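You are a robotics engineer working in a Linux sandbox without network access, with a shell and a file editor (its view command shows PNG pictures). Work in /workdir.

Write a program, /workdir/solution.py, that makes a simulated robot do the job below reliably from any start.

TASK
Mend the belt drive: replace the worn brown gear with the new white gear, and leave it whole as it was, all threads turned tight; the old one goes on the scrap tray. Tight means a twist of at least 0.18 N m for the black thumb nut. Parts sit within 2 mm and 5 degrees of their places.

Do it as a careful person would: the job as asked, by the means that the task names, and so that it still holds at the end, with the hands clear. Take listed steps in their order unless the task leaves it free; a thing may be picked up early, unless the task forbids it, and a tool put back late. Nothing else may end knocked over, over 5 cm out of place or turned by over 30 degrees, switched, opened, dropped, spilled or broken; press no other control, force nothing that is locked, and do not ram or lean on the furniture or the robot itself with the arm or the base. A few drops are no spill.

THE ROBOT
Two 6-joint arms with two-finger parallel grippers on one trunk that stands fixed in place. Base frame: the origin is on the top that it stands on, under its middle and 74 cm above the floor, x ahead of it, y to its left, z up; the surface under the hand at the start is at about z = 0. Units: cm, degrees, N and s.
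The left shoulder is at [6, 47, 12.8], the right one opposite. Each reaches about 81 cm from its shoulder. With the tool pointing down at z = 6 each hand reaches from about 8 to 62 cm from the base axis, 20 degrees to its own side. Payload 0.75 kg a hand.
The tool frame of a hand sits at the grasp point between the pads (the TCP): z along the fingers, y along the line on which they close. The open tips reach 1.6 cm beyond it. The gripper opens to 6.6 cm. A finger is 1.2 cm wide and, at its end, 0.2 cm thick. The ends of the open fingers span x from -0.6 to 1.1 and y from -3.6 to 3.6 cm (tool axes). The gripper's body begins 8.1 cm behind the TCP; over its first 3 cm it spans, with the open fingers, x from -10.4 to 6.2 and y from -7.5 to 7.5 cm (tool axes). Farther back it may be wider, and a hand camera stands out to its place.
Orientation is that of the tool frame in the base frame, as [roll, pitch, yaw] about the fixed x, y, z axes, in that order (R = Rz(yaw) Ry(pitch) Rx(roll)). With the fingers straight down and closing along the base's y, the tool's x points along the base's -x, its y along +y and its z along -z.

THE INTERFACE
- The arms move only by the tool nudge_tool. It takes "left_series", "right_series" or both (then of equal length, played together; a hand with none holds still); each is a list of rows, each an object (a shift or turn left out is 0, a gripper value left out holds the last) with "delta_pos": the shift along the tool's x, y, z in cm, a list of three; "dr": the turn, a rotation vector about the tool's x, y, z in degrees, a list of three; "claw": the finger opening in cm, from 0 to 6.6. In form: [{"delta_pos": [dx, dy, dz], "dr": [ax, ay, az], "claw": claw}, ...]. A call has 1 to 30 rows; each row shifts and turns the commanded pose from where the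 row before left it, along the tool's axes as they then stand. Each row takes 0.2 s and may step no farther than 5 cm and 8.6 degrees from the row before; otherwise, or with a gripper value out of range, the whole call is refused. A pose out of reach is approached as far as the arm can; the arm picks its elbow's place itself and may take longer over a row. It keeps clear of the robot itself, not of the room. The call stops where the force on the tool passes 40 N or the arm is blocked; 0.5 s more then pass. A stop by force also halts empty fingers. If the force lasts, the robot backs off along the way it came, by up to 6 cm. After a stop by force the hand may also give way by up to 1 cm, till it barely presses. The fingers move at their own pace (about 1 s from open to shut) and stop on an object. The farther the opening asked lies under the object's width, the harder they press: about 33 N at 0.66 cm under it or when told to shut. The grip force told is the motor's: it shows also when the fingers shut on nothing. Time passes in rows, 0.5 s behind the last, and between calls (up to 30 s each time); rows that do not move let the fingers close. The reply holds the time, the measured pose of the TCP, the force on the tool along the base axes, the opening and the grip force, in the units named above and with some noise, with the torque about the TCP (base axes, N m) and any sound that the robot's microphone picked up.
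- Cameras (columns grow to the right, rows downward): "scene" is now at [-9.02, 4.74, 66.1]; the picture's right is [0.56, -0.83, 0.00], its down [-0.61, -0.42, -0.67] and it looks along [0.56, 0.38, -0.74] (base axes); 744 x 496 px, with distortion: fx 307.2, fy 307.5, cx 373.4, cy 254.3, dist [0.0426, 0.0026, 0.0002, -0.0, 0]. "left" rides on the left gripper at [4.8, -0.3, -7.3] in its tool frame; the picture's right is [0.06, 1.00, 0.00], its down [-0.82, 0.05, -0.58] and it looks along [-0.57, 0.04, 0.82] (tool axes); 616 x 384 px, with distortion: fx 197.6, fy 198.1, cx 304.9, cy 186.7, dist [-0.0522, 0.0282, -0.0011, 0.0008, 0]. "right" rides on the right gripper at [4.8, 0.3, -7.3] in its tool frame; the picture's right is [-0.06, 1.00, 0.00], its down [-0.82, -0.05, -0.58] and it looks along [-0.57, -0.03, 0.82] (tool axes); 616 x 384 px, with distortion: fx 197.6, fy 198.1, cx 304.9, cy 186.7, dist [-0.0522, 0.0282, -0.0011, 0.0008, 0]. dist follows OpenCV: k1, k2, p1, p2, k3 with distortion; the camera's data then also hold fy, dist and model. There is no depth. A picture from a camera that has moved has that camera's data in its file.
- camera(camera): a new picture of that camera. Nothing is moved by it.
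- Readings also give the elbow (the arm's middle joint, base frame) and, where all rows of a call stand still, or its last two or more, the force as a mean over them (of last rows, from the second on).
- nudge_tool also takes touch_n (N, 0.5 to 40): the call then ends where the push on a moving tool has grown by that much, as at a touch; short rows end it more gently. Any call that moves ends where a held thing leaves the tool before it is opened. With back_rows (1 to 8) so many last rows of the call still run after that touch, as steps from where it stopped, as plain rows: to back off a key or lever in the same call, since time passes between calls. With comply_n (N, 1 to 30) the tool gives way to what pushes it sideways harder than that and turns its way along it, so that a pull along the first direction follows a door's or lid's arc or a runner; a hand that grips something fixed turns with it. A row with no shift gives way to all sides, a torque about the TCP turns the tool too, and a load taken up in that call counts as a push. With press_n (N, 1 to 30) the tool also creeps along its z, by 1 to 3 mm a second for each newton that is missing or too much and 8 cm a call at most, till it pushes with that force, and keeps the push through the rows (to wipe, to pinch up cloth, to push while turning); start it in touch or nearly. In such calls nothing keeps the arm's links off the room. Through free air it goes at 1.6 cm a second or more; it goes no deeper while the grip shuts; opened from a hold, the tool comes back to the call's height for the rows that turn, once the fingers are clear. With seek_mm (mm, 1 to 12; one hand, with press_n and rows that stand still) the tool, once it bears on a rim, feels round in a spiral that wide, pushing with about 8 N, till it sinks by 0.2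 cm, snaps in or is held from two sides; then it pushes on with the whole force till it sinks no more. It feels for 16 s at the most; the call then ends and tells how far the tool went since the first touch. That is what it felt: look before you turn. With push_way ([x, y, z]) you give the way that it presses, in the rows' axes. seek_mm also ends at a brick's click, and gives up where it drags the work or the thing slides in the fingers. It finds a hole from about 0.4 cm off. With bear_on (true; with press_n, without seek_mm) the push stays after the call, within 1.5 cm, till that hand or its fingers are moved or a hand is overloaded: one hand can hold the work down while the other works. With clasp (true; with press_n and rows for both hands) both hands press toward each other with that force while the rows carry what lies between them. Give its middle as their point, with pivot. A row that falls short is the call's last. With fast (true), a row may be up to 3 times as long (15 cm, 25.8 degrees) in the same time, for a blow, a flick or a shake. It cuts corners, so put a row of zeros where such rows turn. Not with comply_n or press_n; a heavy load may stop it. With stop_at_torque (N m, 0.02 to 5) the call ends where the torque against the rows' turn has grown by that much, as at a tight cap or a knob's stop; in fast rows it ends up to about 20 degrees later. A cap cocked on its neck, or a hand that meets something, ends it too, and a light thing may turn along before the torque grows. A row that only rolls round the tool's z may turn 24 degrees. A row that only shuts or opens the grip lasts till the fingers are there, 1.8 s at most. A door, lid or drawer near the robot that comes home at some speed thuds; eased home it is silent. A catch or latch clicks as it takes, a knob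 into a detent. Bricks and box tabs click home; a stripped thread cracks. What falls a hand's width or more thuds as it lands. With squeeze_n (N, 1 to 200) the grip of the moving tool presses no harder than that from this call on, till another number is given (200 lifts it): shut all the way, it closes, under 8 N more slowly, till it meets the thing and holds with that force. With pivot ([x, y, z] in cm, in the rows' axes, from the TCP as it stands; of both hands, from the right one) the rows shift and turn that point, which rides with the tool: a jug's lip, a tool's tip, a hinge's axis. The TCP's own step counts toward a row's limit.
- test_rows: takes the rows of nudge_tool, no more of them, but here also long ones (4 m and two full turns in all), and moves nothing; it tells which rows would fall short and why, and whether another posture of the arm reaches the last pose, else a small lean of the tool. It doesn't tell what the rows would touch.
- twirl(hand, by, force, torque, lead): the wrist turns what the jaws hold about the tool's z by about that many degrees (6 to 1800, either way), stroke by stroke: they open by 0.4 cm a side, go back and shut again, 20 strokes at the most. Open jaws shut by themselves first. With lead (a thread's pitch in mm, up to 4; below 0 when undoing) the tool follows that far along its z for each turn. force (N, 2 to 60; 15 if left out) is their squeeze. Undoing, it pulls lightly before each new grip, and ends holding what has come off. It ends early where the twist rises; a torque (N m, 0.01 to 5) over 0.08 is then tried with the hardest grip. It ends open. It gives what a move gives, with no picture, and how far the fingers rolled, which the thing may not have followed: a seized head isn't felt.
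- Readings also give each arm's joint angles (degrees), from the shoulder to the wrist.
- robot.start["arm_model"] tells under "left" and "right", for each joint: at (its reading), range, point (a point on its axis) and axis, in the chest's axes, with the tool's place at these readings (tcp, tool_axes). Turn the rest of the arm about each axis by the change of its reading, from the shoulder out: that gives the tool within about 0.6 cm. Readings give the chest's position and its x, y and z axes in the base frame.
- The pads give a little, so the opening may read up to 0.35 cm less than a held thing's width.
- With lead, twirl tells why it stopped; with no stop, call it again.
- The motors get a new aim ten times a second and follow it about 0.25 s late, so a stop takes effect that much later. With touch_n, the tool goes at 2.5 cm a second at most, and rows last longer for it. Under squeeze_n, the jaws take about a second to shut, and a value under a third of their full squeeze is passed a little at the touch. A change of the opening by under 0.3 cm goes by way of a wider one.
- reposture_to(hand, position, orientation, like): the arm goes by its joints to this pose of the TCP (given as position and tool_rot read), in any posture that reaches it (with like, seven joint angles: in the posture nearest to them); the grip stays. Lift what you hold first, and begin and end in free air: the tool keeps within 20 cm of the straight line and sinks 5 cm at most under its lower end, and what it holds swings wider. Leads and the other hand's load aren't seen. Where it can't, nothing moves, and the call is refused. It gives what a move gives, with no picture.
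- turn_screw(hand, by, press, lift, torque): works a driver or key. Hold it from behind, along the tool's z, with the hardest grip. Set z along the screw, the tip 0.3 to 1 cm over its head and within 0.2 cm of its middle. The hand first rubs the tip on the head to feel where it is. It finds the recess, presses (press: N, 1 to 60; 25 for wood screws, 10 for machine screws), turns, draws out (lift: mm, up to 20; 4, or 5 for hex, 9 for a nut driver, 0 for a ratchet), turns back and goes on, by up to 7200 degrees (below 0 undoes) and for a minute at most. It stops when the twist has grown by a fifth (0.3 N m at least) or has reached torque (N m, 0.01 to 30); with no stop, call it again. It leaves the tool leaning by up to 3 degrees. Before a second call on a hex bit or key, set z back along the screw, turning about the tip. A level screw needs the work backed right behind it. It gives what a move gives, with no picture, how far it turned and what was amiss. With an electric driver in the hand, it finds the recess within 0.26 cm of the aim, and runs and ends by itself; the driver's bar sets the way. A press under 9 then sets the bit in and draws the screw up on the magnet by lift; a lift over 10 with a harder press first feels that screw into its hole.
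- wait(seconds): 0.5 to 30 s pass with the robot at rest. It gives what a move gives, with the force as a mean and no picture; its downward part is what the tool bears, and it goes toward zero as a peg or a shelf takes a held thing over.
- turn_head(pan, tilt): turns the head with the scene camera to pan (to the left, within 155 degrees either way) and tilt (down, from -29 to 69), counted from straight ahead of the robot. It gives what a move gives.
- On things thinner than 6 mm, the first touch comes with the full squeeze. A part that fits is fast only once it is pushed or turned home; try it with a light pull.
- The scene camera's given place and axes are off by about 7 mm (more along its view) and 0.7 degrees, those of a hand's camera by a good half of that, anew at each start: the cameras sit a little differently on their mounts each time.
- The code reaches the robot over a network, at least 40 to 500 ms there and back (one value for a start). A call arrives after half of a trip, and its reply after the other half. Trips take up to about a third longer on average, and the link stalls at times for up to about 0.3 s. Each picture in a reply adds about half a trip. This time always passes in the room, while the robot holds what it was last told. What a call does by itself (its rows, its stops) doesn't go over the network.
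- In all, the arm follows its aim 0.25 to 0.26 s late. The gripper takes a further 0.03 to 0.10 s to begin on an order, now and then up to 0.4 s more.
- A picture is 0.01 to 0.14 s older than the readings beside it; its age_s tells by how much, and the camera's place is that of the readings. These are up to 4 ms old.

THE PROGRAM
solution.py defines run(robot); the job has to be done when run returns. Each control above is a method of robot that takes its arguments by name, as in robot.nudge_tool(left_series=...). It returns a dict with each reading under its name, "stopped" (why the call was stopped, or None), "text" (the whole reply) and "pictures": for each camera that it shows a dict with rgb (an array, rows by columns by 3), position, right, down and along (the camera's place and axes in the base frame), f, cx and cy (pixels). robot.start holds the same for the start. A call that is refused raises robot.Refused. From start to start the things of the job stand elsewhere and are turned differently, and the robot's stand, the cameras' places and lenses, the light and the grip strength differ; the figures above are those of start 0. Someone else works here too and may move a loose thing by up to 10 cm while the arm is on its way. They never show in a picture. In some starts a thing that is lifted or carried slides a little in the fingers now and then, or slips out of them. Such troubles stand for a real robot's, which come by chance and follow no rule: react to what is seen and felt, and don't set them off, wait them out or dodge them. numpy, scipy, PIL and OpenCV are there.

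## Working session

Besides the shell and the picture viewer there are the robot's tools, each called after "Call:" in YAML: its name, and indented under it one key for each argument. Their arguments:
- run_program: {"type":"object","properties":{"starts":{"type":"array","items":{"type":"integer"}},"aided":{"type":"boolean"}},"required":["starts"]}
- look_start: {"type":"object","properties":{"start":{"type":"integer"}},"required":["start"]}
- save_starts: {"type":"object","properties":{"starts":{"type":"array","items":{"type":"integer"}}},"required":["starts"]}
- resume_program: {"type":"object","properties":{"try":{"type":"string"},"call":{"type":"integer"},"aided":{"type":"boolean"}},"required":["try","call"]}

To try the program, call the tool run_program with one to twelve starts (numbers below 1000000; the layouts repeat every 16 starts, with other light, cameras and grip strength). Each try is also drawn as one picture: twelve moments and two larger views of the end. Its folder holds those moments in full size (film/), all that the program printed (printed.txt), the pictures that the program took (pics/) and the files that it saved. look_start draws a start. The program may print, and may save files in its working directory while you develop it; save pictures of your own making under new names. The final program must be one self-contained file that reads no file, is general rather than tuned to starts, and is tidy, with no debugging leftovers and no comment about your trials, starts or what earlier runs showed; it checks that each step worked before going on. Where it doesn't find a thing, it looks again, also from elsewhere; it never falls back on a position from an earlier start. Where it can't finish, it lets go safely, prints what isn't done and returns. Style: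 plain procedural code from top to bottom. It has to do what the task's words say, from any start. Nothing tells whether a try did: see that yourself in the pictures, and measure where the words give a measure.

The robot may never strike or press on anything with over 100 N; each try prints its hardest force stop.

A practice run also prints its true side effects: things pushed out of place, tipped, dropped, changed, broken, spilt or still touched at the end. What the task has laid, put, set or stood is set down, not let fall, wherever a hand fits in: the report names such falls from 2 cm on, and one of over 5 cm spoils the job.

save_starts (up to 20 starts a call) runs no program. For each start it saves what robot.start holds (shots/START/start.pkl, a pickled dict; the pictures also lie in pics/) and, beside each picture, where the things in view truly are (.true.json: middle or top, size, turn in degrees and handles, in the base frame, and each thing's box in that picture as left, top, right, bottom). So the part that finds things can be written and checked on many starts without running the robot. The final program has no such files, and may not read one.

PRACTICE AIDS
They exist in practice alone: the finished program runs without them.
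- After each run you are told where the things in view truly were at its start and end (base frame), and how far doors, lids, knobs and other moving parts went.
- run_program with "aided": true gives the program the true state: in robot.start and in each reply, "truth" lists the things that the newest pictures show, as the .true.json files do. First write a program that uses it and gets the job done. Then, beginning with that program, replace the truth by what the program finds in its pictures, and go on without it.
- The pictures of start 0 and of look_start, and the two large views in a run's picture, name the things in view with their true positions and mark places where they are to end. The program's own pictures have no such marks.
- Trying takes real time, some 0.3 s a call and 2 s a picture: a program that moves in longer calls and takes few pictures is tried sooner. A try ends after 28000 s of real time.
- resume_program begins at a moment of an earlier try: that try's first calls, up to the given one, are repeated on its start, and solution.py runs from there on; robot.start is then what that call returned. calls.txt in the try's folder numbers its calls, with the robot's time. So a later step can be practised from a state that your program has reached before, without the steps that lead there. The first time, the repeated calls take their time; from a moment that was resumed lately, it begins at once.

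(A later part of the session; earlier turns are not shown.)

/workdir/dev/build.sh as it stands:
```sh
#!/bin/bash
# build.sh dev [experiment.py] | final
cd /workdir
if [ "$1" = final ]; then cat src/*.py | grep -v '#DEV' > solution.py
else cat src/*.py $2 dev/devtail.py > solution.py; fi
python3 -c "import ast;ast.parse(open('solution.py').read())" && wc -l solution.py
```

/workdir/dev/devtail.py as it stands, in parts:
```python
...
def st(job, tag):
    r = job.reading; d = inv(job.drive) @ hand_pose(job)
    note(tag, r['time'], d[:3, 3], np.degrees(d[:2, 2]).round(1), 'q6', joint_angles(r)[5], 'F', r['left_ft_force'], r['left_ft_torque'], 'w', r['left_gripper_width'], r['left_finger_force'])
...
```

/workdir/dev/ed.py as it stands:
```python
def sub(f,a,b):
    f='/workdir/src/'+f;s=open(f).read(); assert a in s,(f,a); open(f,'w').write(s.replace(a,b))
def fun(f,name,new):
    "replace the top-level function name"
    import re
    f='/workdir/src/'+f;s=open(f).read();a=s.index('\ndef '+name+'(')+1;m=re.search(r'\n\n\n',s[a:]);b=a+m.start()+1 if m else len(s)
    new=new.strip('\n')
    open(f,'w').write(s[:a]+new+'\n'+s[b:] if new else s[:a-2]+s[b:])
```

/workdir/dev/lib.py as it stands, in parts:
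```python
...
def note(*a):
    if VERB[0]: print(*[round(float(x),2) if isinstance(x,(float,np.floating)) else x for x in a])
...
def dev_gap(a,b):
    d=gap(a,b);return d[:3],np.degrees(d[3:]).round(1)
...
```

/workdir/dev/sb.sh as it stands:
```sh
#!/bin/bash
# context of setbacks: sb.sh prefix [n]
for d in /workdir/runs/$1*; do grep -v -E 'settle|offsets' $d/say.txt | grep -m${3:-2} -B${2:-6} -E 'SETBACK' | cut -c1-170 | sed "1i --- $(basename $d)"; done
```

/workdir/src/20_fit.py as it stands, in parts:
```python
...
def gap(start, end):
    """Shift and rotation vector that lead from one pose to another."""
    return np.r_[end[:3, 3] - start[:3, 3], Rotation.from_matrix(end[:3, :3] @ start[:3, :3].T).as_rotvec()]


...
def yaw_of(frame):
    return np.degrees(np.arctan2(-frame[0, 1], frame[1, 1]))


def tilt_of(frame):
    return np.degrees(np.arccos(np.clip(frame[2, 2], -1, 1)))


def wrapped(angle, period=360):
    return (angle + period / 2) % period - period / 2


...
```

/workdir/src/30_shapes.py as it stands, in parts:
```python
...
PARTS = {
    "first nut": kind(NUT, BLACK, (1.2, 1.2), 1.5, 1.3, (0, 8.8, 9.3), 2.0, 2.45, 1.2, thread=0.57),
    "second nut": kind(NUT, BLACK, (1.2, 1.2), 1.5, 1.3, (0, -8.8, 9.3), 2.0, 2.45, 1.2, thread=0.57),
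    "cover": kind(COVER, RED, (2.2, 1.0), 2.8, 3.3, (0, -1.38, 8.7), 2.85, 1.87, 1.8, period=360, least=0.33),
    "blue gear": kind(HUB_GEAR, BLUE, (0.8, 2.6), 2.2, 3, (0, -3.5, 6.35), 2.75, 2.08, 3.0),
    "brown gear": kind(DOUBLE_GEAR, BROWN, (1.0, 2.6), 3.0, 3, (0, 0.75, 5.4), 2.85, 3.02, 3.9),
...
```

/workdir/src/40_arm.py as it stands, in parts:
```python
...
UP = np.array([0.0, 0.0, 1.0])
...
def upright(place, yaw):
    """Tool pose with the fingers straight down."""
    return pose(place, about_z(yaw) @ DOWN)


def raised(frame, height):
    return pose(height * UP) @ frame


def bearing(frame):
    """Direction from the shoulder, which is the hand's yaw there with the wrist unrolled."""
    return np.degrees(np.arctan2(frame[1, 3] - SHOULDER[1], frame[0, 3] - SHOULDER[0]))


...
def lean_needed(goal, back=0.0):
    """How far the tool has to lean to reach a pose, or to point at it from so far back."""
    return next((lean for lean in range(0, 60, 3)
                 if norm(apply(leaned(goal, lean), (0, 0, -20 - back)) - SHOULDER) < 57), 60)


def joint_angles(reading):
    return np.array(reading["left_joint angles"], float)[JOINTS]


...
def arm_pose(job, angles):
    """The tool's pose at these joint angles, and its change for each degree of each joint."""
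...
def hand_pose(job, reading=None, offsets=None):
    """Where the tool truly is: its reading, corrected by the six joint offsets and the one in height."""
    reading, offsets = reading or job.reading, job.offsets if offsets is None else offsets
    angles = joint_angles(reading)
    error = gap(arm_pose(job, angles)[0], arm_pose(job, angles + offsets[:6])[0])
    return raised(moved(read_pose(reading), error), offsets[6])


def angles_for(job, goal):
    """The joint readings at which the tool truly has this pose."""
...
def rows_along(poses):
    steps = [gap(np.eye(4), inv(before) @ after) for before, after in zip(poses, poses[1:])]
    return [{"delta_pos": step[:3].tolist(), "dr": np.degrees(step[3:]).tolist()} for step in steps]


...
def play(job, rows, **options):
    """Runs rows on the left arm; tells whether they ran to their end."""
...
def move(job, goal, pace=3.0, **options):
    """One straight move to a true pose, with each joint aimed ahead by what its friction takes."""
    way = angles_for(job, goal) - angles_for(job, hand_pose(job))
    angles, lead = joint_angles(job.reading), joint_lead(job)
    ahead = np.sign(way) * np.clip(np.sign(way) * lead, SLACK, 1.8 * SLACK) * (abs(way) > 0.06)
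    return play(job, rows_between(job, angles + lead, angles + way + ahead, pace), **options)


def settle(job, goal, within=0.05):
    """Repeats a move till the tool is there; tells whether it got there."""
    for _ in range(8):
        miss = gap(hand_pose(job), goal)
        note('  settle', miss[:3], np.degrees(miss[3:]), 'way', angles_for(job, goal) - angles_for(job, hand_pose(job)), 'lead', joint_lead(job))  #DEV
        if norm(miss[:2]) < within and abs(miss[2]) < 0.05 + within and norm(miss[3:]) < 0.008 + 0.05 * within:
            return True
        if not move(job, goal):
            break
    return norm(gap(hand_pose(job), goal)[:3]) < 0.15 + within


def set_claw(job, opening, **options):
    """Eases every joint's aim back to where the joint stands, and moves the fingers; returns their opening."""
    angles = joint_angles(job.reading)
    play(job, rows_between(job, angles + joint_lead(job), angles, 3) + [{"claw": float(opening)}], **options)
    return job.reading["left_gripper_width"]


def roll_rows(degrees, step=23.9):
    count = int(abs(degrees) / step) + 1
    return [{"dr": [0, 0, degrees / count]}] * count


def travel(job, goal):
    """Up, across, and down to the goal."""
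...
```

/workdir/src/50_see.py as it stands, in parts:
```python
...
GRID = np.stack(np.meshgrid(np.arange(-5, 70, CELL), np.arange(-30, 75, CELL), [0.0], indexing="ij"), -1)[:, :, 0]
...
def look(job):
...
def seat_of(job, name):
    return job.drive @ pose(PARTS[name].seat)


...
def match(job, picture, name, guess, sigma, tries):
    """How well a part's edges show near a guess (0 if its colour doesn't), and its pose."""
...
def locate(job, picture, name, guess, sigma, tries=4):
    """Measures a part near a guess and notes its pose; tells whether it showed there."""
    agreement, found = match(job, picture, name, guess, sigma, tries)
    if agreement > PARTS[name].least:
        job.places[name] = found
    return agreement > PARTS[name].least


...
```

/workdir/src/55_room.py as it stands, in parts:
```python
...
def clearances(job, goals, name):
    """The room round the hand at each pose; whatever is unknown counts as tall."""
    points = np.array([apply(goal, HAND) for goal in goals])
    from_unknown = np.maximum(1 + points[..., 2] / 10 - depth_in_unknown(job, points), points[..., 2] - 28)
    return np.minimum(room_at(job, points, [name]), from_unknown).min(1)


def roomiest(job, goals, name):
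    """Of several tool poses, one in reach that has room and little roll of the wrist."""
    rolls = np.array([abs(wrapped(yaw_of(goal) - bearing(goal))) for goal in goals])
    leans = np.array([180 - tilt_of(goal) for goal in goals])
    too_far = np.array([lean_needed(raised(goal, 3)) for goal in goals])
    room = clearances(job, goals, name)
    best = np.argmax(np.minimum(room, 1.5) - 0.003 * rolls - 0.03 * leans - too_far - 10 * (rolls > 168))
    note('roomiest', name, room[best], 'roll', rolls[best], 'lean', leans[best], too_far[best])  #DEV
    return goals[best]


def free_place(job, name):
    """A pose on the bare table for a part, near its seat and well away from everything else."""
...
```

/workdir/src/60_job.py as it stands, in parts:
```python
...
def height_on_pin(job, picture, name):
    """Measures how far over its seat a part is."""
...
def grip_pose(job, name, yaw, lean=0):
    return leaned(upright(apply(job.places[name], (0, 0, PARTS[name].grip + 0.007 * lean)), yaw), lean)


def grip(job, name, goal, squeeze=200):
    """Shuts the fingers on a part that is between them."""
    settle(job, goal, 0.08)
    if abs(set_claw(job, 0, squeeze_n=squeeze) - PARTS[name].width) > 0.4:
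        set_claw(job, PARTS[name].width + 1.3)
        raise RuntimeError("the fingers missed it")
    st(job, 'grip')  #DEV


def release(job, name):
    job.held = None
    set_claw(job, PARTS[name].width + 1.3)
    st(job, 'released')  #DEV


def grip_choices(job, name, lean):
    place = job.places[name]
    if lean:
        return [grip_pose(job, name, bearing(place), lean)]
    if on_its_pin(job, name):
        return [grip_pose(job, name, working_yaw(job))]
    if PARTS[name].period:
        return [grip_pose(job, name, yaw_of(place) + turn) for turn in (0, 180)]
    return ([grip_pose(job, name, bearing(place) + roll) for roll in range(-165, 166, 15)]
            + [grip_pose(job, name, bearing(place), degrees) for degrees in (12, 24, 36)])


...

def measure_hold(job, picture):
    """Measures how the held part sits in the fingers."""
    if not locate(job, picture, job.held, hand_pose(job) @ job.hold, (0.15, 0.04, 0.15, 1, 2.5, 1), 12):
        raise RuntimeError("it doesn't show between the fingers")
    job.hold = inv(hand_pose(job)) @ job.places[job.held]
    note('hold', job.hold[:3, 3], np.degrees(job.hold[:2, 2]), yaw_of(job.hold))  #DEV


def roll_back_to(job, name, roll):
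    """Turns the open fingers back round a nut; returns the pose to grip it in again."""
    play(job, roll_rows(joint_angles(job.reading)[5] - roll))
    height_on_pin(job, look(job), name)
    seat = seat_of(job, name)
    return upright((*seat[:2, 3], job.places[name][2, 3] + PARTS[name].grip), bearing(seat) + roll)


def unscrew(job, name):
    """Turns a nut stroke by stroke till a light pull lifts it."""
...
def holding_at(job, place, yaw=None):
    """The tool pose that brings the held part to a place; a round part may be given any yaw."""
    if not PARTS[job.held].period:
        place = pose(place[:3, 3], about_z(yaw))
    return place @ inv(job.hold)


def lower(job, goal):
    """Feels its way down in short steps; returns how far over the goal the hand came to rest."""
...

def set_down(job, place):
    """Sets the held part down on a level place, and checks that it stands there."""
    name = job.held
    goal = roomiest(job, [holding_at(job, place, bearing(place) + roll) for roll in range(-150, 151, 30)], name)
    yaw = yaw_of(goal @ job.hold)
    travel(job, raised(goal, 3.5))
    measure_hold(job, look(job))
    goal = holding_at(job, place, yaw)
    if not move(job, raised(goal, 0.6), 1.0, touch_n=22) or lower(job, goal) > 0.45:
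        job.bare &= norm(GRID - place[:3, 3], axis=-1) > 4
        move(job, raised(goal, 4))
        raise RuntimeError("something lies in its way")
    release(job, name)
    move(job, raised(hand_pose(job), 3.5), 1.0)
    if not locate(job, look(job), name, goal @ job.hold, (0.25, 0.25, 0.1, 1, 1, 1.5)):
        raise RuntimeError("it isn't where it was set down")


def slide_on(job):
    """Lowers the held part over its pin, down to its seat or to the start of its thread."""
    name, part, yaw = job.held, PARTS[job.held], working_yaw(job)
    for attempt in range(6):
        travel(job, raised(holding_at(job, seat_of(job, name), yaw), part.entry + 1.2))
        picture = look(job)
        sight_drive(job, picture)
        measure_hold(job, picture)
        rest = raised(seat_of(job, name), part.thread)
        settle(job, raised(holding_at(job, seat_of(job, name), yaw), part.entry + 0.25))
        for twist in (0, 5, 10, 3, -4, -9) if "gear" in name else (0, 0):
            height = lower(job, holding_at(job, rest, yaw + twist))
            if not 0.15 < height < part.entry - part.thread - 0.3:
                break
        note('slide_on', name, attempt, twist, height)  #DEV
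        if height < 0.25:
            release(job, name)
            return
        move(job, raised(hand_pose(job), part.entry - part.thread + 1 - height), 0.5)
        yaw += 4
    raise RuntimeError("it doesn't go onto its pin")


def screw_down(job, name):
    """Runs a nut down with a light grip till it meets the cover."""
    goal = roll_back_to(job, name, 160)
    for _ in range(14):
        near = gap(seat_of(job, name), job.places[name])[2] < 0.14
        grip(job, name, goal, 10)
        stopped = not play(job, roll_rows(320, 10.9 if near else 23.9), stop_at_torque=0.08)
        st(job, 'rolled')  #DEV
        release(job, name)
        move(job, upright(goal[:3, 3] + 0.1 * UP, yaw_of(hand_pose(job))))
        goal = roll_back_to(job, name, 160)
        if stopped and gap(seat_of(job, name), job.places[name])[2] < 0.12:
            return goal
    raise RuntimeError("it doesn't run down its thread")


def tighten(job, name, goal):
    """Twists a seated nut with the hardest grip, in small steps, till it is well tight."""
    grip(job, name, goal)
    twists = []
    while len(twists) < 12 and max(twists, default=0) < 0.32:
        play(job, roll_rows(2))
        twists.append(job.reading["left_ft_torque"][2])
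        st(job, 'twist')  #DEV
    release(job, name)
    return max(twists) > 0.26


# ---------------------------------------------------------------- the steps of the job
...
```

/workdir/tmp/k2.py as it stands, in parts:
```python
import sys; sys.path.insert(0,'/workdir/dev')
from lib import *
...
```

View /workdir/tmp/v.png

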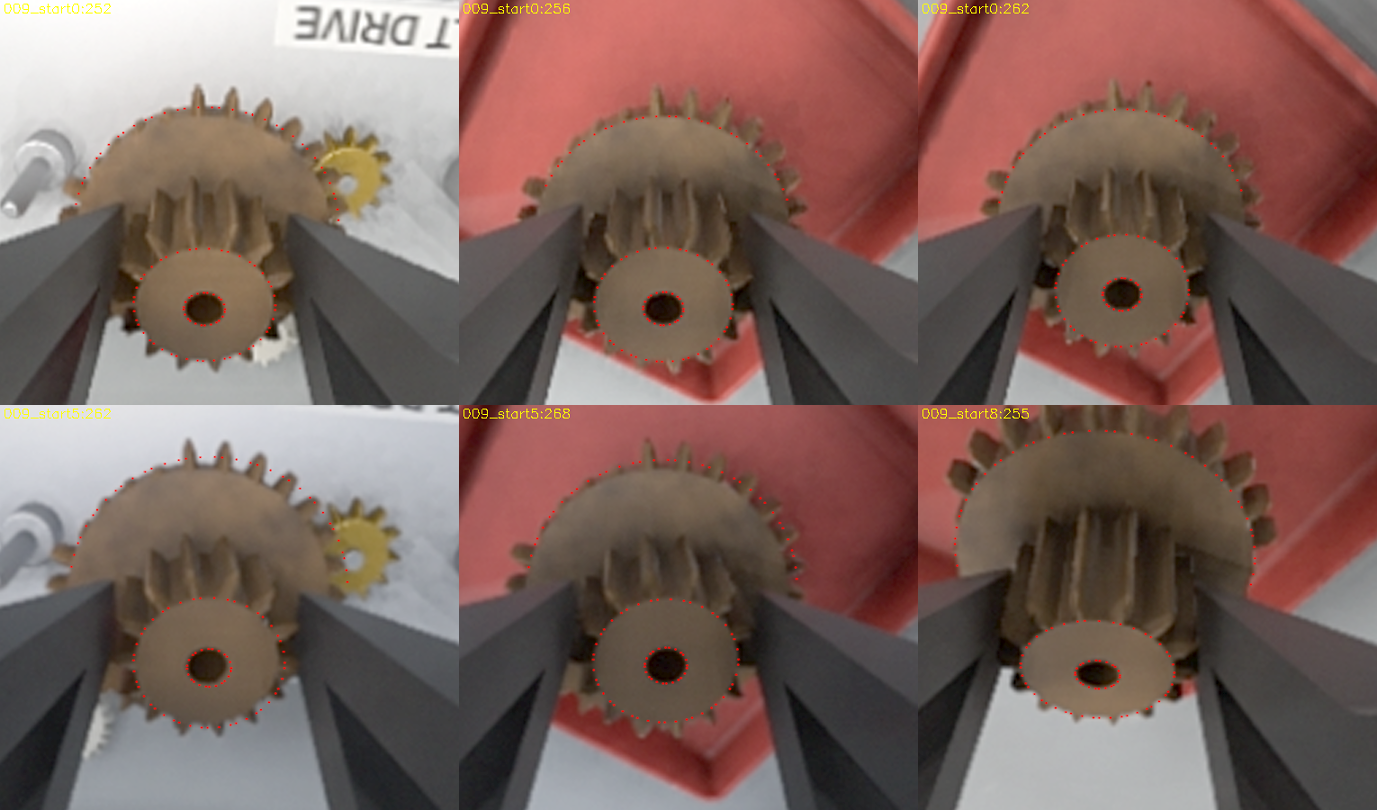

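```bash
cd /workdir && python3 - <<'E'
import sys;sys.path.insert(0,'/workdir/dev')
from ed import *
sub('40_arm.py','def settle(','''def can_reach(job, goal):
    """Whether the arm gets down to a pose without meeting its own body."""
    way = np.linspace(joint_angles(job.reading), angles_for(job, raised(goal, 6)), 7)
    poses = [arm_pose(job, angles)[0] for angles in (*way, angles_for(job, raised(goal, -0.6)))]
    report = job.robot.test_rows(left_series=rows_along(poses)).get("left hand would fall short", "")
    if report: note('can_reach', report)  #DEV
    return str(len(way)) not in report.split("(")[0]


def settle(''')
fun('55_room.py','roomiest','''
def roomiest(job, goals, name):
    """Of several tool poses, one in reach that has room and little roll of the wrist."""
    rolls = np.array([abs(wrapped(yaw_of(goal) - bearing(goal))) for goal in goals])
    leans = np.array([180 - tilt_of(goal) for goal in goals])
    room = clearances(job, goals, name)
    for best in np.argsort(0.003 * rolls + 0.02 * leans - np.minimum(room, 1.0)):
        if rolls[best] < 168 and lean_needed(goals[best]) < 4 and can_reach(job, goals[best]):
            note('roomiest', name, room[best], 'roll', rolls[best], 'lean', leans[best])  #DEV
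            return goals[best]
    raise RuntimeError("its place is out of reach")
''')
sub('60_job.py','0.007 * lean','0.007 * abs(lean)')
sub('60_job.py','(12, 24, 36)','(-24, -12, 12, 24, 36)')
fun('60_job.py','grip','''
def grip(job, name, goal, squeeze=200):
    """Shuts the fingers on a part that is between them."""
    if not settle(job, goal, 0.08) and not settle(job, goal, 0.2):
        raise RuntimeError("the fingers don't get round it")
    if abs(set_claw(job, 0, squeeze_n=squeeze) - PARTS[name].width) > 0.4:
        release(job, name)
        raise RuntimeError("the fingers missed it")
    st(job, 'grip')  #DEV
''')
fun('60_job.py','measure_hold','''
def measure_hold(job, picture):
    """Measures how the held part sits in the fingers, in which it may have slid."""
    name, guess = job.held, hand_pose(job) @ job.hold
    slid = [match(job, picture, name, raised(guess, -drop), (0.15, 0.04, 0.2, 1, 3, 1), 4) for drop in (0, 0.5, 1, 1.5)]
    best = np.argmax([agreement for agreement, _ in slid] + np.array([0.03, 0, 0, 0]))
    if not locate(job, picture, name, slid[best][1], (0.15, 0.03, 0.1, 0.5, 3, 1), 8):
        raise RuntimeError("it doesn't show between the fingers")
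    note('HOLD', name, *dev_gap(guess, job.places[name]))  #DEV
    job.hold = inv(hand_pose(job)) @ job.places[name]
''')
fun('60_job.py','lower','''
def lower_onto(job, place, yaw):
    """Feels its way down with the held part in short steps; returns how far over the place it came to rest."""
    goal = holding_at(job, place, yaw)
    height, stalls = gap(goal, hand_pose(job))[2], 0
    while height > -0.8 and stalls < (1 if height < 0.1 else 2):
        went = move(job, raised(goal, height - 0.28))
        before, height = height, gap(goal, hand_pose(job))[2]
        pushing = job.reading["left_ft_force"][2] > 7.5
        stalls = 0 if went and before - height > 0.08 else stalls + (1 if pushing else 0.5)
        note('  lower', gap(goal, hand_pose(job))[:3], job.reading['left_ft_force'], job.reading['left_ft_torque'])  #DEV
    if height > 0.15:
        measure_hold(job, look(job))
    return gap(place, job.places[job.held])[2]
''')
fun('60_job.py','set_down','''
def set_down(job, place):
    """Sets the held part down on a level place, and checks that it stands there."""
    name = job.held
    goal = roomiest(job, [holding_at(job, place, bearing(place) + roll) for roll in range(-150, 151, 30)], name)
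    yaw = yaw_of(goal @ job.hold)
    travel(job, raised(goal, 3.5))
    measure_hold(job, look(job))
    move(job, raised(holding_at(job, place, yaw), 0.8), 1.0, touch_n=22)
    if all(lower_onto(job, place, yaw) > 0.4 for _ in range(2)):
        job.bare &= norm(GRID - place[:3, 3], axis=-1) > 4
        move(job, raised(hand_pose(job), 3))
        raise RuntimeError("something lies in its way")
    release(job, name)
    move(job, raised(hand_pose(job), 3.5), 1.0)
    if not locate(job, look(job), name, job.places[name], (0.25, 0.25, 0.15, 1.5, 1.5, 1.5)):
        raise RuntimeError("it isn't where it was set down")
''')
sub('60_job.py','lower(job, holding_at(job, rest, yaw + twist))','lower_onto(job, rest, yaw + twist)')
fun('60_job.py','roll_back_to','''
def roll_back_to(job, name, roll):
    """Turns the open fingers back round a nut; returns the pose to grip it in again."""
    seat = seat_of(job, name)
    settle(job, upright((*seat[:2, 3], job.places[name][2, 3] + PARTS[name].grip + 0.2), yaw_of(hand_pose(job))), 0.25)
    play(job, roll_rows(joint_angles(job.reading)[5] - roll))
    height = height_on_pin(job, look(job), name)
    return upright(seat[:3, 3] + (height + PARTS[name].grip) * UP, bearing(seat) + roll)
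''')
sub('60_job.py','''        move(job, upright(goal[:3, 3] + 0.1 * UP, yaw_of(hand_pose(job))))
''','')
fun('60_job.py','tighten','''
def tighten(job, name, goal):
    """Twists a seated nut with the hardest grip, in small steps; tells whether it got well tight."""
    grip(job, name, goal)
    twists = [0]
    while len(twists) < 15 and np.mean(twists[-2:]) < 0.33:
        play(job, roll_rows(2))
        twists.append(job.reading["left_ft_torque"][2])
        st(job, 'twist')  #DEV
    release(job, name)
    return np.mean(twists[-2:]) > 0.28
''')
E
dev/build.sh dev
```

```text
1138 solution.py
```

Call:
run_program:
  starts: [1,2,3,4,6,7,8,9,12,13,15,16]
  aided: true

```text
start 1: the program ran to its end; ended at 934 s after 619 calls; force stops 0; side effects: none; picture: runs/011_start1/film.png
truly, at the start (base frame, cm): white gear middle [25.7, 40.2, 1.5], turned -163.0 degrees; blue gear middle [39.5, 23.5, 7.5], turned -90.0 degrees; gear cover middle [39.5, 27.0, 10.1], turned -90.0 degrees; black thumb nut middle [39.5, 35.8, 10.0], turned -90.0 degrees; black thumb nut middle [39.5, 18.2, 10.0], turned -90.0 degrees; worn brown gear middle [39.5, 27.8, 6.9], turned -90.0 degrees; scrap tray top [41.5, 0.0, 0.4], turned -93.0 degrees; drive leaflet middle [59.7, 30.7, 13.3], turned -103.0 degrees; green sensor middle [36.5, -19.5, 2.8], turned -90.0 degrees; blue pusher middle [15.0, -24.0, 2.5], turned -98.0 degrees; sensor stand middle [36.5, -19.5, 0.9], turned -90.0 degrees; feeder leaflet middle [67.4, -54.0, 13.3], turned -90.0 degrees
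truly, at the end (base frame, cm): white gear middle [39.5, 27.7, 6.9], turned -142.0 degrees; blue gear middle [39.5, 23.5, 7.5], turned -90.0 degrees; gear cover middle [39.6, 27.0, 10.1], turned -90.0 degrees; black thumb nut middle [39.5, 35.8, 10.0], turned -174.0 degrees; black thumb nut middle [39.5, 18.2, 10.0], turned -156.0 degrees; worn brown gear middle [41.5, -0.1, 1.9], turned -112.0 degrees; scrap tray top [41.5, 0.0, 0.4], turned -93.0 degrees; drive leaflet middle [59.7, 30.7, 13.3], turned -103.0 degrees; green sensor middle [36.5, -19.5, 2.8], turned -90.0 degrees; blue pusher middle [15.0, -24.0, 2.5], turned -98.0 degrees; scrap tray middle [41.5, 0.0, 1.1], turned -93.0 degrees; sensor stand middle [36.5, -19.5, 0.9], turned -90.0 degrees; feeder leaflet middle [67.4, -54.0, 13.3], turned -90.0 degrees
calls 620 pics 93 cpu 51

start 2: the program ran to its end; ended at 1011 s after 631 calls; force stops 0; side effects: none; picture: runs/011_start2/film.png
truly, at the start (base frame, cm): white gear middle [32.3, 42.9, 1.5], turned -108.0 degrees; blue gear middle [34.5, 18.5, 7.5], turned -90.0 degrees; gear cover middle [34.5, 22.0, 10.1], turned -90.0 degrees; black thumb nut middle [34.5, 30.8, 10.0], turned -90.0 degrees; black thumb nut middle [34.5, 13.2, 10.0], turned -90.0 degrees; worn brown gear middle [34.5, 22.8, 6.9], turned -90.0 degrees; scrap tray top [36.5, -5.0, 0.4], turned -93.0 degrees; green sensor middle [31.5, -24.5, 2.8], turned -90.0 degrees; drive leaflet middle [56.9, 29.1, 13.3], turned -101.0 degrees; sensor stand middle [31.5, -24.5, 0.9], turned -90.0 degrees; feeder leaflet middle [62.4, -59.0, 13.3], turned -90.0 degrees
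truly, at the end (base frame, cm): white gear middle [34.5, 22.7, 6.9], turned -100.0 degrees; blue gear middle [34.5, 18.5, 7.5], turned -89.0 degrees; gear cover middle [34.5, 22.0, 10.1], turned -90.0 degrees; black thumb nut middle [34.5, 30.8, 10.0], turned 160.0 degrees; black thumb nut middle [34.5, 13.2, 10.0], turned 160.0 degrees; worn brown gear middle [36.4, -5.1, 1.9], turned -109.0 degrees; scrap tray top [36.5, -5.0, 0.4], turned -93.0 degrees; drive leaflet middle [56.9, 29.1, 13.3], turned -101.0 degrees; green sensor middle [31.5, -24.5, 2.8], turned -90.0 degrees; sensor stand middle [31.5, -24.5, 0.9], turned -90.0 degrees; feeder leaflet middle [62.4, -59.0, 13.3], turned -90.0 degrees; scrap tray middle [36.5, -5.0, 1.1], turned -93.0 degrees
second nut: it isn't where it was
calls 632 pics 97 cpu 50

start 3: the program ran to its end; ended at 894 s after 654 calls; force stops 0; side effects: none; picture: runs/011_start3/film.png
truly, at the start (base frame, cm): white gear middle [38.9, 37.0, 1.5], turned -161.0 degrees; blue gear middle [39.5, 13.5, 7.5], turned -90.0 degrees; gear cover middle [39.5, 17.0, 10.1], turned -90.0 degrees; black thumb nut middle [39.5, 25.8, 10.0], turned -90.0 degrees; black thumb nut middle [39.5, 8.2, 10.0], turned -90.0 degrees; worn brown gear middle [39.5, 17.8, 6.9], turned -90.0 degrees; scrap tray top [41.5, -10.0, 0.4], turned -93.0 degrees; green sensor middle [36.5, -29.5, 2.8], turned -90.0 degrees; blue pusher middle [15.0, -34.0, 2.5], turned -98.0 degrees; sensor stand middle [36.5, -29.5, 0.9], turned -90.0 degrees; drive leaflet middle [62.1, 8.4, 13.3], turned -88.0 degrees; orange bridge middle [21.0, -18.0, 1.1], turned -86.0 degrees
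truly, at the end (base frame, cm): white gear middle [39.5, 17.7, 6.9], turned -144.0 degrees; blue gear middle [39.5, 13.5, 7.5], turned -90.0 degrees; gear cover middle [39.5, 16.9, 10.1], turned -90.0 degrees; black thumb nut middle [39.5, 25.8, 10.0], turned -171.0 degrees; black thumb nut middle [39.5, 8.2, 10.0], turned -153.0 degrees; worn brown gear middle [41.4, -9.8, 1.9], turned -108.0 degrees; scrap tray top [41.5, -10.0, 0.4], turned -93.0 degrees; drive leaflet middle [62.1, 8.4, 13.3], turned -88.0 degrees; green sensor middle [36.5, -29.5, 2.8], turned -90.0 degrees; blue pusher middle [15.0, -34.0, 2.5], turned -98.0 degrees; sensor stand middle [36.5, -29.5, 0.9], turned -90.0 degrees; scrap tray middle [41.5, -10.0, 1.1], turned -93.0 degrees; orange bridge middle [21.0, -18.0, 1.1], turned -86.0 degrees
blue gear: it isn't where it was
calls 655 pics 98 cpu 53

start 4: the program ran to its end; ended at 914 s after 706 calls; force stops 0; side effects: none; picture: runs/011_start4/film.png
truly, at the start (base frame, cm): white gear middle [34.3, 38.9, 1.5], turned 117.0 degrees; blue gear middle [39.5, 18.5, 7.5], turned -90.0 degrees; gear cover middle [39.5, 22.0, 10.1], turned -90.0 degrees; black thumb nut middle [39.5, 30.8, 10.0], turned -90.0 degrees; black thumb nut middle [39.5, 13.2, 10.0], turned -90.0 degrees; worn brown gear middle [39.5, 22.8, 6.9], turned -90.0 degrees; scrap tray top [41.5, -5.0, 0.4], turned -93.0 degrees; drive leaflet middle [57.5, 27.8, 13.3], turned -91.0 degrees; green sensor middle [36.5, -24.5, 2.8], turned -90.0 degrees; blue pusher middle [15.0, -29.0, 2.5], turned -98.0 degrees; sensor stand middle [36.5, -24.5, 0.9], turned -90.0 degrees
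truly, at the end (base frame, cm): white gear middle [39.5, 22.8, 6.9], turned 131.0 degrees; blue gear middle [39.5, 18.5, 7.5], turned -86.0 degrees; gear cover middle [39.6, 22.0, 10.1], turned -90.0 degrees; black thumb nut middle [39.5, 30.8, 10.0], turned 95.0 degrees; black thumb nut middle [39.5, 13.2, 10.0], turned -159.0 degrees; worn brown gear middle [41.2, -4.9, 1.9], turned -107.0 degrees; scrap tray top [41.5, -5.0, 0.4], turned -93.0 degrees; drive leaflet middle [57.5, 27.8, 13.3], turned -91.0 degrees; green sensor middle [36.5, -24.5, 2.8], turned -90.0 degrees; blue pusher middle [15.0, -29.0, 2.5], turned -98.0 degrees; sensor stand middle [36.5, -24.5, 0.9], turned -90.0 degrees; scrap tray middle [41.5, -5.0, 1.1], turned -93.0 degrees
brown gear: it slipped out of the fingers
calls 707 pics 98 cpu 55

start 6: the program ran to its end; ended at 444 s after 343 calls; force stops 0; side effects: drive worn is still touched; picture: runs/011_start6/film.png
truly, at the start (base frame, cm): white gear middle [35.2, 33.2, 1.5], turned -158.0 degrees; blue gear middle [24.5, 18.5, 7.5], turned -90.0 degrees; gear cover middle [24.5, 22.0, 10.1], turned -90.0 degrees; black thumb nut middle [24.5, 30.8, 10.0], turned -90.0 degrees; black thumb nut middle [24.5, 13.2, 10.0], turned -90.0 degrees; worn brown gear middle [24.5, 22.8, 6.9], turned -90.0 degrees; scrap tray top [26.5, -5.0, 0.4], turned -93.0 degrees; drive leaflet middle [51.3, 16.3, 13.3], turned -89.0 degrees; feeder leaflet middle [52.4, -59.0, 13.3], turned -90.0 degrees; green sensor middle [21.5, -24.5, 2.8], turned -90.0 degrees; sensor stand middle [21.5, -24.5, 0.9], turned -90.0 degrees
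truly, at the end (base frame, cm): white gear middle [35.2, 33.2, 1.5], turned -158.0 degrees; blue gear middle [10.3, 23.2, 1.1], turned -166.0 degrees; gear cover middle [-5.8, 22.1, 1.4], turned -90.0 degrees; black thumb nut middle [26.9, 43.3, 0.8], turned 175.0 degrees; black thumb nut middle [12.1, 13.2, 0.8], turned 162.0 degrees; worn brown gear middle [26.5, -4.9, 4.0], turned -107.0 degrees; scrap tray top [26.5, -5.0, 0.4], turned -93.0 degrees; scrap tray middle [26.5, -5.0, 1.1], turned -93.0 degrees; green sensor middle [21.5, -24.5, 2.8], turned -90.0 degrees; sensor stand middle [21.5, -24.5, 0.9], turned -90.0 degrees; orange bridge middle [6.0, -13.0, 1.1], turned -86.0 degrees; drive leaflet middle [51.3, 16.3, 13.3], turned -89.0 degrees; feeder leaflet middle [52.4, -59.0, 13.3], turned -90.0 degrees; blue pusher middle [0.0, -29.0, 2.5], turned -98.0 degrees
brown gear: something lies in its way
brown gear: something lies in its way
brown gear: something lies in its way
brown gear: something lies in its way
CRASH RuntimeError: something lies in its way
calls 344 pics 61 cpu 28

start 7: the program ran to its end; ended at 833 s after 661 calls; force stops 0; side effects: none; picture: runs/011_start7/film.png
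truly, at the start (base frame, cm): white gear middle [18.6, 32.9, 1.5], turned -29.0 degrees; blue gear middle [29.5, 23.5, 7.5], turned -90.0 degrees; gear cover middle [29.5, 27.0, 10.1], turned -90.0 degrees; black thumb nut middle [29.5, 35.8, 10.0], turned -90.0 degrees; black thumb nut middle [29.5, 18.2, 10.0], turned -90.0 degrees; worn brown gear middle [29.5, 27.8, 6.9], turned -90.0 degrees; scrap tray top [31.5, 0.0, 0.4], turned -93.0 degrees; drive leaflet middle [52.2, 24.4, 13.3], turned -89.0 degrees; feeder leaflet middle [57.4, -54.0, 13.3], turned -90.0 degrees; green sensor middle [26.5, -19.5, 2.8], turned -90.0 degrees; sensor stand middle [26.5, -19.5, 0.9], turned -90.0 degrees
truly, at the end (base frame, cm): white gear middle [29.4, 27.7, 6.9], turned 22.0 degrees; blue gear middle [29.5, 23.5, 7.5], turned -91.0 degrees; gear cover middle [29.4, 26.9, 10.1], turned -90.0 degrees; black thumb nut middle [29.5, 35.8, 10.0], turned -160.0 degrees; black thumb nut middle [29.5, 18.2, 10.0], turned 146.0 degrees; worn brown gear middle [31.7, -0.2, 1.9], turned -150.0 degrees; scrap tray top [31.5, 0.0, 0.4], turned -93.0 degrees; drive leaflet middle [52.2, 24.4, 13.3], turned -89.0 degrees; feeder leaflet middle [57.4, -54.0, 13.3], turned -90.0 degrees; green sensor middle [26.5, -19.5, 2.8], turned -90.0 degrees; scrap tray middle [31.5, 0.0, 1.1], turned -93.0 degrees; sensor stand middle [26.5, -19.5, 0.9], turned -90.0 degrees
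cover: it doesn't show between the fingers
calls 662 pics 98 cpu 54

start 8: the program ran to its end; ended at 476 s after 366 calls; force stops 0; side effects: drive worn is still touched; picture: runs/011_start8/film.png
truly, at the start (base frame, cm): white gear middle [11.7, 32.9, 1.5], turned -100.0 degrees; blue gear middle [29.5, 13.5, 7.5], turned -90.0 degrees; gear cover middle [29.5, 17.0, 10.1], turned -90.0 degrees; black thumb nut middle [29.5, 25.8, 10.0], turned -90.0 degrees; black thumb nut middle [29.5, 8.2, 10.0], turned -90.0 degrees; worn brown gear middle [29.5, 17.8, 6.9], turned -90.0 degrees; scrap tray top [31.5, -10.0, 0.4], turned -93.0 degrees; green sensor middle [26.5, -29.5, 2.8], turned -90.0 degrees; drive leaflet middle [51.0, 20.5, 13.3], turned -88.0 degrees; sensor stand middle [26.5, -29.5, 0.9], turned -90.0 degrees; feeder leaflet middle [57.4, -64.0, 13.3], turned -90.0 degrees
truly, at the end (base frame, cm): white gear middle [11.7, 32.9, 1.5], turned -100.0 degrees; blue gear middle [17.9, 23.8, 1.1], turned -152.0 degrees; gear cover middle [7.8, 18.9, 1.4], turned -44.0 degrees; black thumb nut middle [18.0, 3.7, 0.8], turned 48.0 degrees; worn brown gear middle [31.7, -9.7, 3.2], turned -105.0 degrees; scrap tray top [31.5, -10.0, 0.4], turned -93.0 degrees; scrap tray middle [31.5, -10.0, 1.1], turned -93.0 degrees; green sensor middle [26.5, -29.5, 2.8], turned -90.0 degrees; sensor stand middle [26.5, -29.5, 0.9], turned -90.0 degrees; orange bridge middle [11.0, -18.0, 1.1], turned -86.0 degrees; drive leaflet middle [51.0, 20.5, 13.3], turned -88.0 degrees; feeder leaflet middle [57.4, -64.0, 13.3], turned -90.0 degrees
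brown gear: something lies in its way
brown gear: something lies in its way
brown gear: something lies in its way
brown gear: something lies in its way
CRASH RuntimeError: something lies in its way
calls 367 pics 64 cpu 29

start 9: the program ran to its end; ended at 1024 s after 693 calls; force stops 0; side effects: none; picture: runs/011_start9/film.png
truly, at the start (base frame, cm): white gear middle [12.0, 17.0, 1.5], turned -155.0 degrees; blue gear middle [29.5, 23.5, 7.5], turned -90.0 degrees; gear cover middle [29.5, 27.0, 10.1], turned -90.0 degrees; black thumb nut middle [29.5, 35.8, 10.0], turned -90.0 degrees; black thumb nut middle [29.5, 18.2, 10.0], turned -90.0 degrees; worn brown gear middle [29.5, 27.8, 6.9], turned -90.0 degrees; scrap tray top [31.5, 0.0, 0.4], turned -93.0 degrees; drive leaflet middle [51.7, 34.3, 13.3], turned -102.0 degrees; feeder leaflet middle [57.4, -54.0, 13.3], turned -90.0 degrees; green sensor middle [26.5, -19.5, 2.8], turned -90.0 degrees; sensor stand middle [26.5, -19.5, 0.9], turned -90.0 degrees
truly, at the end (base frame, cm): white gear middle [29.5, 27.8, 6.9], turned -77.0 degrees; blue gear middle [29.5, 23.5, 7.5], turned -86.0 degrees; gear cover middle [29.4, 27.0, 10.1], turned -90.0 degrees; black thumb nut middle [29.5, 35.8, 10.0], turned -168.0 degrees; black thumb nut middle [29.5, 18.2, 10.0], turned -16.0 degrees; worn brown gear middle [31.1, 0.2, 1.9], turned -152.0 degrees; scrap tray top [31.5, 0.0, 0.4], turned -93.0 degrees; drive leaflet middle [51.7, 34.3, 13.3], turned -102.0 degrees; feeder leaflet middle [57.4, -54.0, 13.3], turned -90.0 degrees; green sensor middle [26.5, -19.5, 2.8], turned -90.0 degrees; scrap tray middle [31.5, 0.0, 1.1], turned -93.0 degrees; sensor stand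 middle [26.5, -19.5, 0.9], turned -90.0 degrees
cover: it is nowhere to be seen
calls 694 pics 116 cpu 175

start 12: the program ran to its end; ended at 1079 s after 704 calls; force stops 0; side effects: none; picture: runs/011_start12/film.png
truly, at the start (base frame, cm): white gear middle [32.2, 35.8, 1.5], turned -99.0 degrees; blue gear middle [29.5, 13.5, 7.5], turned -90.0 degrees; gear cover middle [29.5, 17.0, 10.1], turned -90.0 degrees; black thumb nut middle [29.5, 25.8, 10.0], turned -90.0 degrees; black thumb nut middle [29.5, 8.2, 10.0], turned -90.0 degrees; worn brown gear middle [29.5, 17.8, 6.9], turned -90.0 degrees; scrap tray top [31.5, -10.0, 0.4], turned -93.0 degrees; green sensor middle [26.5, -29.5, 2.8], turned -90.0 degrees; sensor stand middle [26.5, -29.5, 0.9], turned -90.0 degrees; feeder leaflet middle [57.4, -64.0, 13.3], turned -90.0 degrees; blue pusher middle [5.0, -34.0, 2.5], turned -98.0 degrees
truly, at the end (base frame, cm): white gear middle [29.5, 17.7, 6.9], turned -74.0 degrees; blue gear middle [29.5, 13.5, 7.5], turned -89.0 degrees; gear cover middle [29.5, 16.9, 10.1], turned -90.0 degrees; black thumb nut middle [29.5, 25.8, 10.0], turned 151.0 degrees; black thumb nut middle [29.5, 8.2, 10.0], turned 175.0 degrees; worn brown gear middle [31.3, -10.1, 1.9], turned -104.0 degrees; scrap tray top [31.5, -10.0, 0.4], turned -93.0 degrees; green sensor middle [26.5, -29.5, 2.8], turned -90.0 degrees; drive leaflet middle [55.6, 6.6, 13.3], turned -97.0 degrees; sensor stand middle [26.5, -29.5, 0.9], turned -90.0 degrees; feeder leaflet middle [57.4, -64.0, 13.3], turned -90.0 degrees; scrap tray middle [31.5, -10.0, 1.1], turned -93.0 degrees
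second nut: it is nowhere to be seen
second nut: it is nowhere to be seen
first nut: it is nowhere to be seen
calls 705 pics 127 cpu 64

start 13: the program ran to its end; ended at 813 s after 605 calls; force stops 0; side effects: none; picture: runs/011_start13/film.png
truly, at the start (base frame, cm): white gear middle [43.6, 27.8, 1.5], turned 17.0 degrees; blue gear middle [34.5, 23.5, 7.5], turned -90.0 degrees; gear cover middle [34.5, 27.0, 10.1], turned -90.0 degrees; black thumb nut middle [34.5, 35.8, 10.0], turned -90.0 degrees; black thumb nut middle [34.5, 18.2, 10.0], turned -90.0 degrees; worn brown gear middle [34.5, 27.8, 6.9], turned -90.0 degrees; scrap tray top [36.5, 0.0, 0.4], turned -93.0 degrees; drive leaflet middle [61.5, 24.2, 13.3], turned -86.0 degrees; green sensor middle [31.5, -19.5, 2.8], turned -90.0 degrees; feeder leaflet middle [62.4, -54.0, 13.3], turned -90.0 degrees; sensor stand middle [31.5, -19.5, 0.9], turned -90.0 degrees; blue pusher middle [10.0, -24.0, 2.5], turned -98.0 degrees
truly, at the end (base frame, cm): white gear middle [34.5, 27.7, 6.9], turned 179.0 degrees; blue gear middle [34.5, 23.5, 7.5], turned -98.0 degrees; gear cover middle [34.6, 26.9, 10.1], turned -90.0 degrees; black thumb nut middle [34.5, 35.8, 10.0], turned -168.0 degrees; black thumb nut middle [34.5, 18.2, 10.0], turned -151.0 degrees; worn brown gear middle [36.4, -0.1, 1.9], turned -111.0 degrees; scrap tray top [36.5, 0.0, 0.4], turned -93.0 degrees; drive leaflet middle [61.5, 24.2, 13.3], turned -86.0 degrees; green sensor middle [31.5, -19.5, 2.8], turned -90.0 degrees; feeder leaflet middle [62.4, -54.0, 13.3], turned -90.0 degrees; scrap tray middle [36.5, 0.0, 1.1], turned -93.0 degrees; sensor stand middle [31.5, -19.5, 0.9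], turned -90.0 degrees; blue pusher middle [10.0, -24.0, 2.5], turned -98.0 degrees
blue gear: it isn't where it was
calls 606 pics 98 cpu 45

start 15: the program ran to its end; ended at 884 s after 599 calls; force stops 0; side effects: none; picture: runs/011_start15/film.png
truly, at the start (base frame, cm): white gear middle [34.8, 48.8, 1.5], turned 65.0 degrees; blue gear middle [34.5, 18.5, 7.5], turned -90.0 degrees; gear cover middle [34.5, 22.0, 10.1], turned -90.0 degrees; black thumb nut middle [34.5, 30.8, 10.0], turned -90.0 degrees; black thumb nut middle [34.5, 13.2, 10.0], turned -90.0 degrees; worn brown gear middle [34.5, 22.8, 6.9], turned -90.0 degrees; scrap tray top [36.5, -5.0, 0.4], turned -93.0 degrees; green sensor middle [31.5, -24.5, 2.8], turned -90.0 degrees; drive leaflet middle [58.5, 25.2, 13.3], turned -83.0 degrees; sensor stand middle [31.5, -24.5, 0.9], turned -90.0 degrees; blue pusher middle [10.0, -29.0, 2.5], turned -98.0 degrees; feeder leaflet middle [62.4, -59.0, 13.3], turned -90.0 degrees
truly, at the end (base frame, cm): white gear middle [34.4, 22.7, 6.9], turned 61.0 degrees; blue gear middle [34.5, 18.5, 7.5], turned -98.0 degrees; gear cover middle [34.5, 21.9, 10.1], turned -90.0 degrees; black thumb nut middle [34.5, 30.8, 10.0], turned 138.0 degrees; black thumb nut middle [34.5, 13.2, 10.0], turned -148.0 degrees; worn brown gear middle [36.3, -5.1, 1.9], turned -112.0 degrees; scrap tray top [36.5, -5.0, 0.4], turned -93.0 degrees; drive leaflet middle [58.5, 25.2, 13.3], turned -83.0 degrees; green sensor middle [31.5, -24.5, 2.8], turned -90.0 degrees; sensor stand middle [31.5, -24.5, 0.9], turned -90.0 degrees; blue pusher middle [10.0, -29.0, 2.5], turned -98.0 degrees; feeder leaflet middle [62.4,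 -59.0, 13.3], turned -90.0 degrees; scrap tray middle [36.5, -5.0, 1.1], turned -93.0 degrees
calls 600 pics 94 cpu 47

start 16: the program ran to its end; ended at 817 s after 591 calls; force stops 0; side effects: none; picture: runs/011_start16/film.png
truly, at the start (base frame, cm): white gear middle [37.6, 30.7, 1.5], turned -112.0 degrees; blue gear middle [29.5, 23.5, 7.5], turned -90.0 degrees; gear cover middle [29.5, 27.0, 10.1], turned -90.0 degrees; black thumb nut middle [29.5, 35.8, 10.0], turned -90.0 degrees; black thumb nut middle [29.5, 18.2, 10.0], turned -90.0 degrees; worn brown gear middle [29.5, 27.8, 6.9], turned -90.0 degrees; scrap tray top [31.5, 0.0, 0.4], turned -93.0 degrees; feeder leaflet middle [57.4, -54.0, 13.3], turned -90.0 degrees; drive leaflet middle [56.4, 27.8, 13.3], turned -86.0 degrees; green sensor middle [26.5, -19.5, 2.8], turned -90.0 degrees; sensor stand middle [26.5, -19.5, 0.9], turned -90.0 degrees
truly, at the end (base frame, cm): white gear middle [29.5, 27.8, 6.9], turned 64.0 degrees; blue gear middle [29.5, 23.5, 7.5], turned -74.0 degrees; gear cover middle [29.5, 27.0, 10.1], turned -90.0 degrees; black thumb nut middle [29.5, 35.8, 10.0], turned -168.0 degrees; black thumb nut middle [29.5, 18.2, 10.0], turned -150.0 degrees; worn brown gear middle [31.4, 0.0, 1.9], turned -152.0 degrees; scrap tray top [31.5, 0.0, 0.4], turned -93.0 degrees; drive leaflet middle [56.4, 27.8, 13.3], turned -86.0 degrees; feeder leaflet middle [57.4, -54.0, 13.3], turned -90.0 degrees; green sensor middle [26.5, -19.5, 2.8], turned -90.0 degrees; scrap tray middle [31.5, 0.0, 1.1], turned -93.0 degrees; sensor stand middle [26.5, -19.5, 0.9], turned -90.0 degrees
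cover: it isn't where it was
calls 592 pics 98 cpu 52
```

```bash
cd /workdir; for s in 6 8; do echo "-- $s"; grep -v -E 'settle|offsets|match' runs/011_start$s/say.txt | grep -A200 -m1 'scrap brown' | grep -m1 -B22 SETBACK | cut -c1-150; done; grep -h '!!' runs/011*/say.txt | cut -c1-220 | sed 's/[0-9.]\+/N/g' | sort | uniq -c; cat > dev/slides.py <<'E'
import sys,glob,re,numpy as np
for f in sorted(glob.glob(f'/workdir/runs/{sys.argv[1]}*/say.txt')):
    for l in open(f):
        if ' HOLD ' in l:
            v=[np.array(x.split(),float) for x in re.findall(r'\[([^]]*)\]',l)]
            if np.linalg.norm(v[0])>.3 or np.linalg.norm(v[1])>4: print(f.split('/')[3][4:],l.strip())
E
python3 dev/slides.py 011
```

```text
-- 6
253 ===== scrap brown gear 354.5
254 !! test_rows None ['every row is in reach']
254 roomiest brown gear 0.89 roll 0.0 lean 3.0
259 sight 0.82 [ 0.   -0.02  0.01] [-0.1 -0.1 -0. ]
263 grip 366.8 [0.03 0.72 8.16] [ 1.9 -2.2] q6 -1.3 F [5.9, -5.5, 4.9] [0.28, 0.23, -0.06] w 3.05 32.6
264 lifted 369.9 [ 0.11  0.65 12.92] [ 1.6 -1.9] q6 -0.9 F [0.7, -0.8, -8.0] [-0.22, -0.25, -0.01] w 3.05 33.0
265 HOLD brown gear [-0.05  0.01  0.1 ] [-0.6  0.3  0. ]
266 !! test_rows None ['every row is in reach']
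266 roomiest brown gear -0.59 roll 0.01 lean 2.79
270 HOLD brown gear [0.01 0.02 0.01] [ 0.4 -0.2  0. ]
272   lower [ 0.12 -0.04  0.49] [3.5, -10.5, 1.5] [0.37, 0.05, -0.02]
273   lower [0.08 0.   0.48] [10.6, -19.1, 4.5] [0.35, 0.28, -0.03]
274   lower [ 0.07 -0.01  0.49] [-3.5, 8.7, -1.4] [-0.22, -0.08, 0.04]
275   lower [-0.15 -0.12  0.48] [-8.3, 19.2, -0.1] [-0.21, -0.24, 0.02]
276   lower [-0.09 -0.22  0.46] [0.3, -0.9, 7.4] [0.1, 0.0, -0.04]
277 HOLD brown gear [ 0.01  0.   -0.01] [ 0.5 -0.   0. ]
278   lower [-0.09 -0.14  0.45] [7.4, -20.2, 5.8] [0.4, -0.08, -0.02]
279   lower [0.44 0.2  0.63] [-9.1, 19.1, -1.0] [-0.33, -0.04, 0.03]
280   lower [0.36 0.18 0.48] [-4.9, 14.0, 4.5] [-0.17, 0.01, 0.07]
281   lower [ 0.14 -0.16  0.43] [6.7, -11.9, 11.8] [0.5, 0.03, -0.09]
282   lower [ 0.13 -0.15  0.44] [8.4, -19.2, 10.8] [0.37, -0.36, -0.08]
283 HOLD brown gear [-0.01  0.01  0.01] [0.5 0.2 0. ]
284 SETBACK brown gear something lies in its way
-- 8
276 ===== scrap brown gear 387.1
277 !! test_rows None ['every row is in reach']
277 roomiest brown gear 1.1 roll 0.0 lean 21.0
282 sight 0.82 [-0.   -0.04  0.02] [-0.1 -0.1  0. ]
286 grip 398.6 [-0.03  0.84  8.3 ] [ 13.  -15.6] q6 -0.7 F [0.0, -0.7, 0.7] [-0.16, -0.24, -0.04] w 3.02 32.7
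287 lifted 401.5 [-0.06  0.86 12.97] [ 12.9 -15.5] q6 -0.7 F [0.4, -1.0, -8.2] [-0.11, -0.22, -0.06] w 3.02 32.8
288 HOLD brown gear [ 0.03 -0.06  0.15] [-0.4  0.3  0. ]
289 !! test_rows None ['every row is in reach']
289 roomiest brown gear -0.7 roll 0.01 lean 20.87
293 HOLD brown gear [-0.  0. -0.] [0.1 0.  0. ]
295   lower [-0.05 -0.03  0.44] [-1.4, 2.6, 3.5] [-0.12, 0.07, -0.05]
296   lower [-0.03 -0.08  0.44] [2.5, -3.7, 8.3] [0.28, 0.24, 0.0]
297   lower [-0.01 -0.18  0.46] [1.6, -4.8, 8.8] [0.28, 0.39, 0.01]
298 HOLD brown gear [ 0.02  0.   -0.01] [ 0.2 -0.4  0. ]
299   lower [-0.01 -0.2   0.44] [4.6, -11.2, 4.4] [-0.05, -0.21, -0.02]
300   lower [-0.03 -0.14  0.43] [2.4, -7.1, 4.7] [-0.17, -0.46, -0.04]
301   lower [-0.03 -0.13  0.44] [4.6, -11.3, 8.0] [0.14, -0.24, -0.04]
302 HOLD brown gear [-0.    0.01  0.  ] [0.3 0.1 0. ]
303 SETBACK brown gear something lies in its way
      2 N !! nudge_tool N ["stopped in row N (left hand): the force on the tool changed by as much as was asked; the commanded pose now lies on the row's line, as far along as the tool got"]
      1 N !! nudge_tool N ['stopped in row N (left hand): the held thing left the tool; the commanded pose is now the measured one']
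     20 N !! nudge_tool N ['stopped in row N (left hand): the torque grew by the amount asked; the commanded pose is now the measured one']
    182 N !! test_rows None ['every row is in reach']
start15 278 HOLD brown gear [ 0.    0.03 -0.56] [0.8 0.2 0. ]
start15 392 HOLD cover [ 0.12 -0.17 -0.51] [-3.4 -0.1  0. ]
start15 532 HOLD first nut [ 0.09 -0.01 -0.05] [ 0.4 -4.5 -0. ]
start16 264 HOLD brown gear [ 0.16 -0.25 -0.12] [-3.3 -1.8 -0. ]
start16 517 HOLD first nut [ 0.04 -0.03  0.06] [-0.9  4.4 -0. ]
start16 521 HOLD first nut [ 0.08  0.01 -0.02] [ 0.4 -4.5  0. ]
start3 439 HOLD second nut [0.06 0.   0.01] [ 0.5 -4.4  0. ]
start3 554 HOLD first nut [ 0.06  0.02 -0.01] [ 0.2 -4.1  0. ]
start4 328 HOLD brown gear [-0.06  0.11 -0.4 ] [ 2.   1.2 -0. ]
start4 453 HOLD cover [-0.01 -0.01 -0.52] [-0.  -0.4 -1. ]
start7 427 HOLD cover [-0.02  0.01 -0.64] [ 0.1  0.5 -2.3]
start9 240 HOLD cover [ 0.22 -0.06 -0.27] [-1.4 -0.6 -0.3]
```

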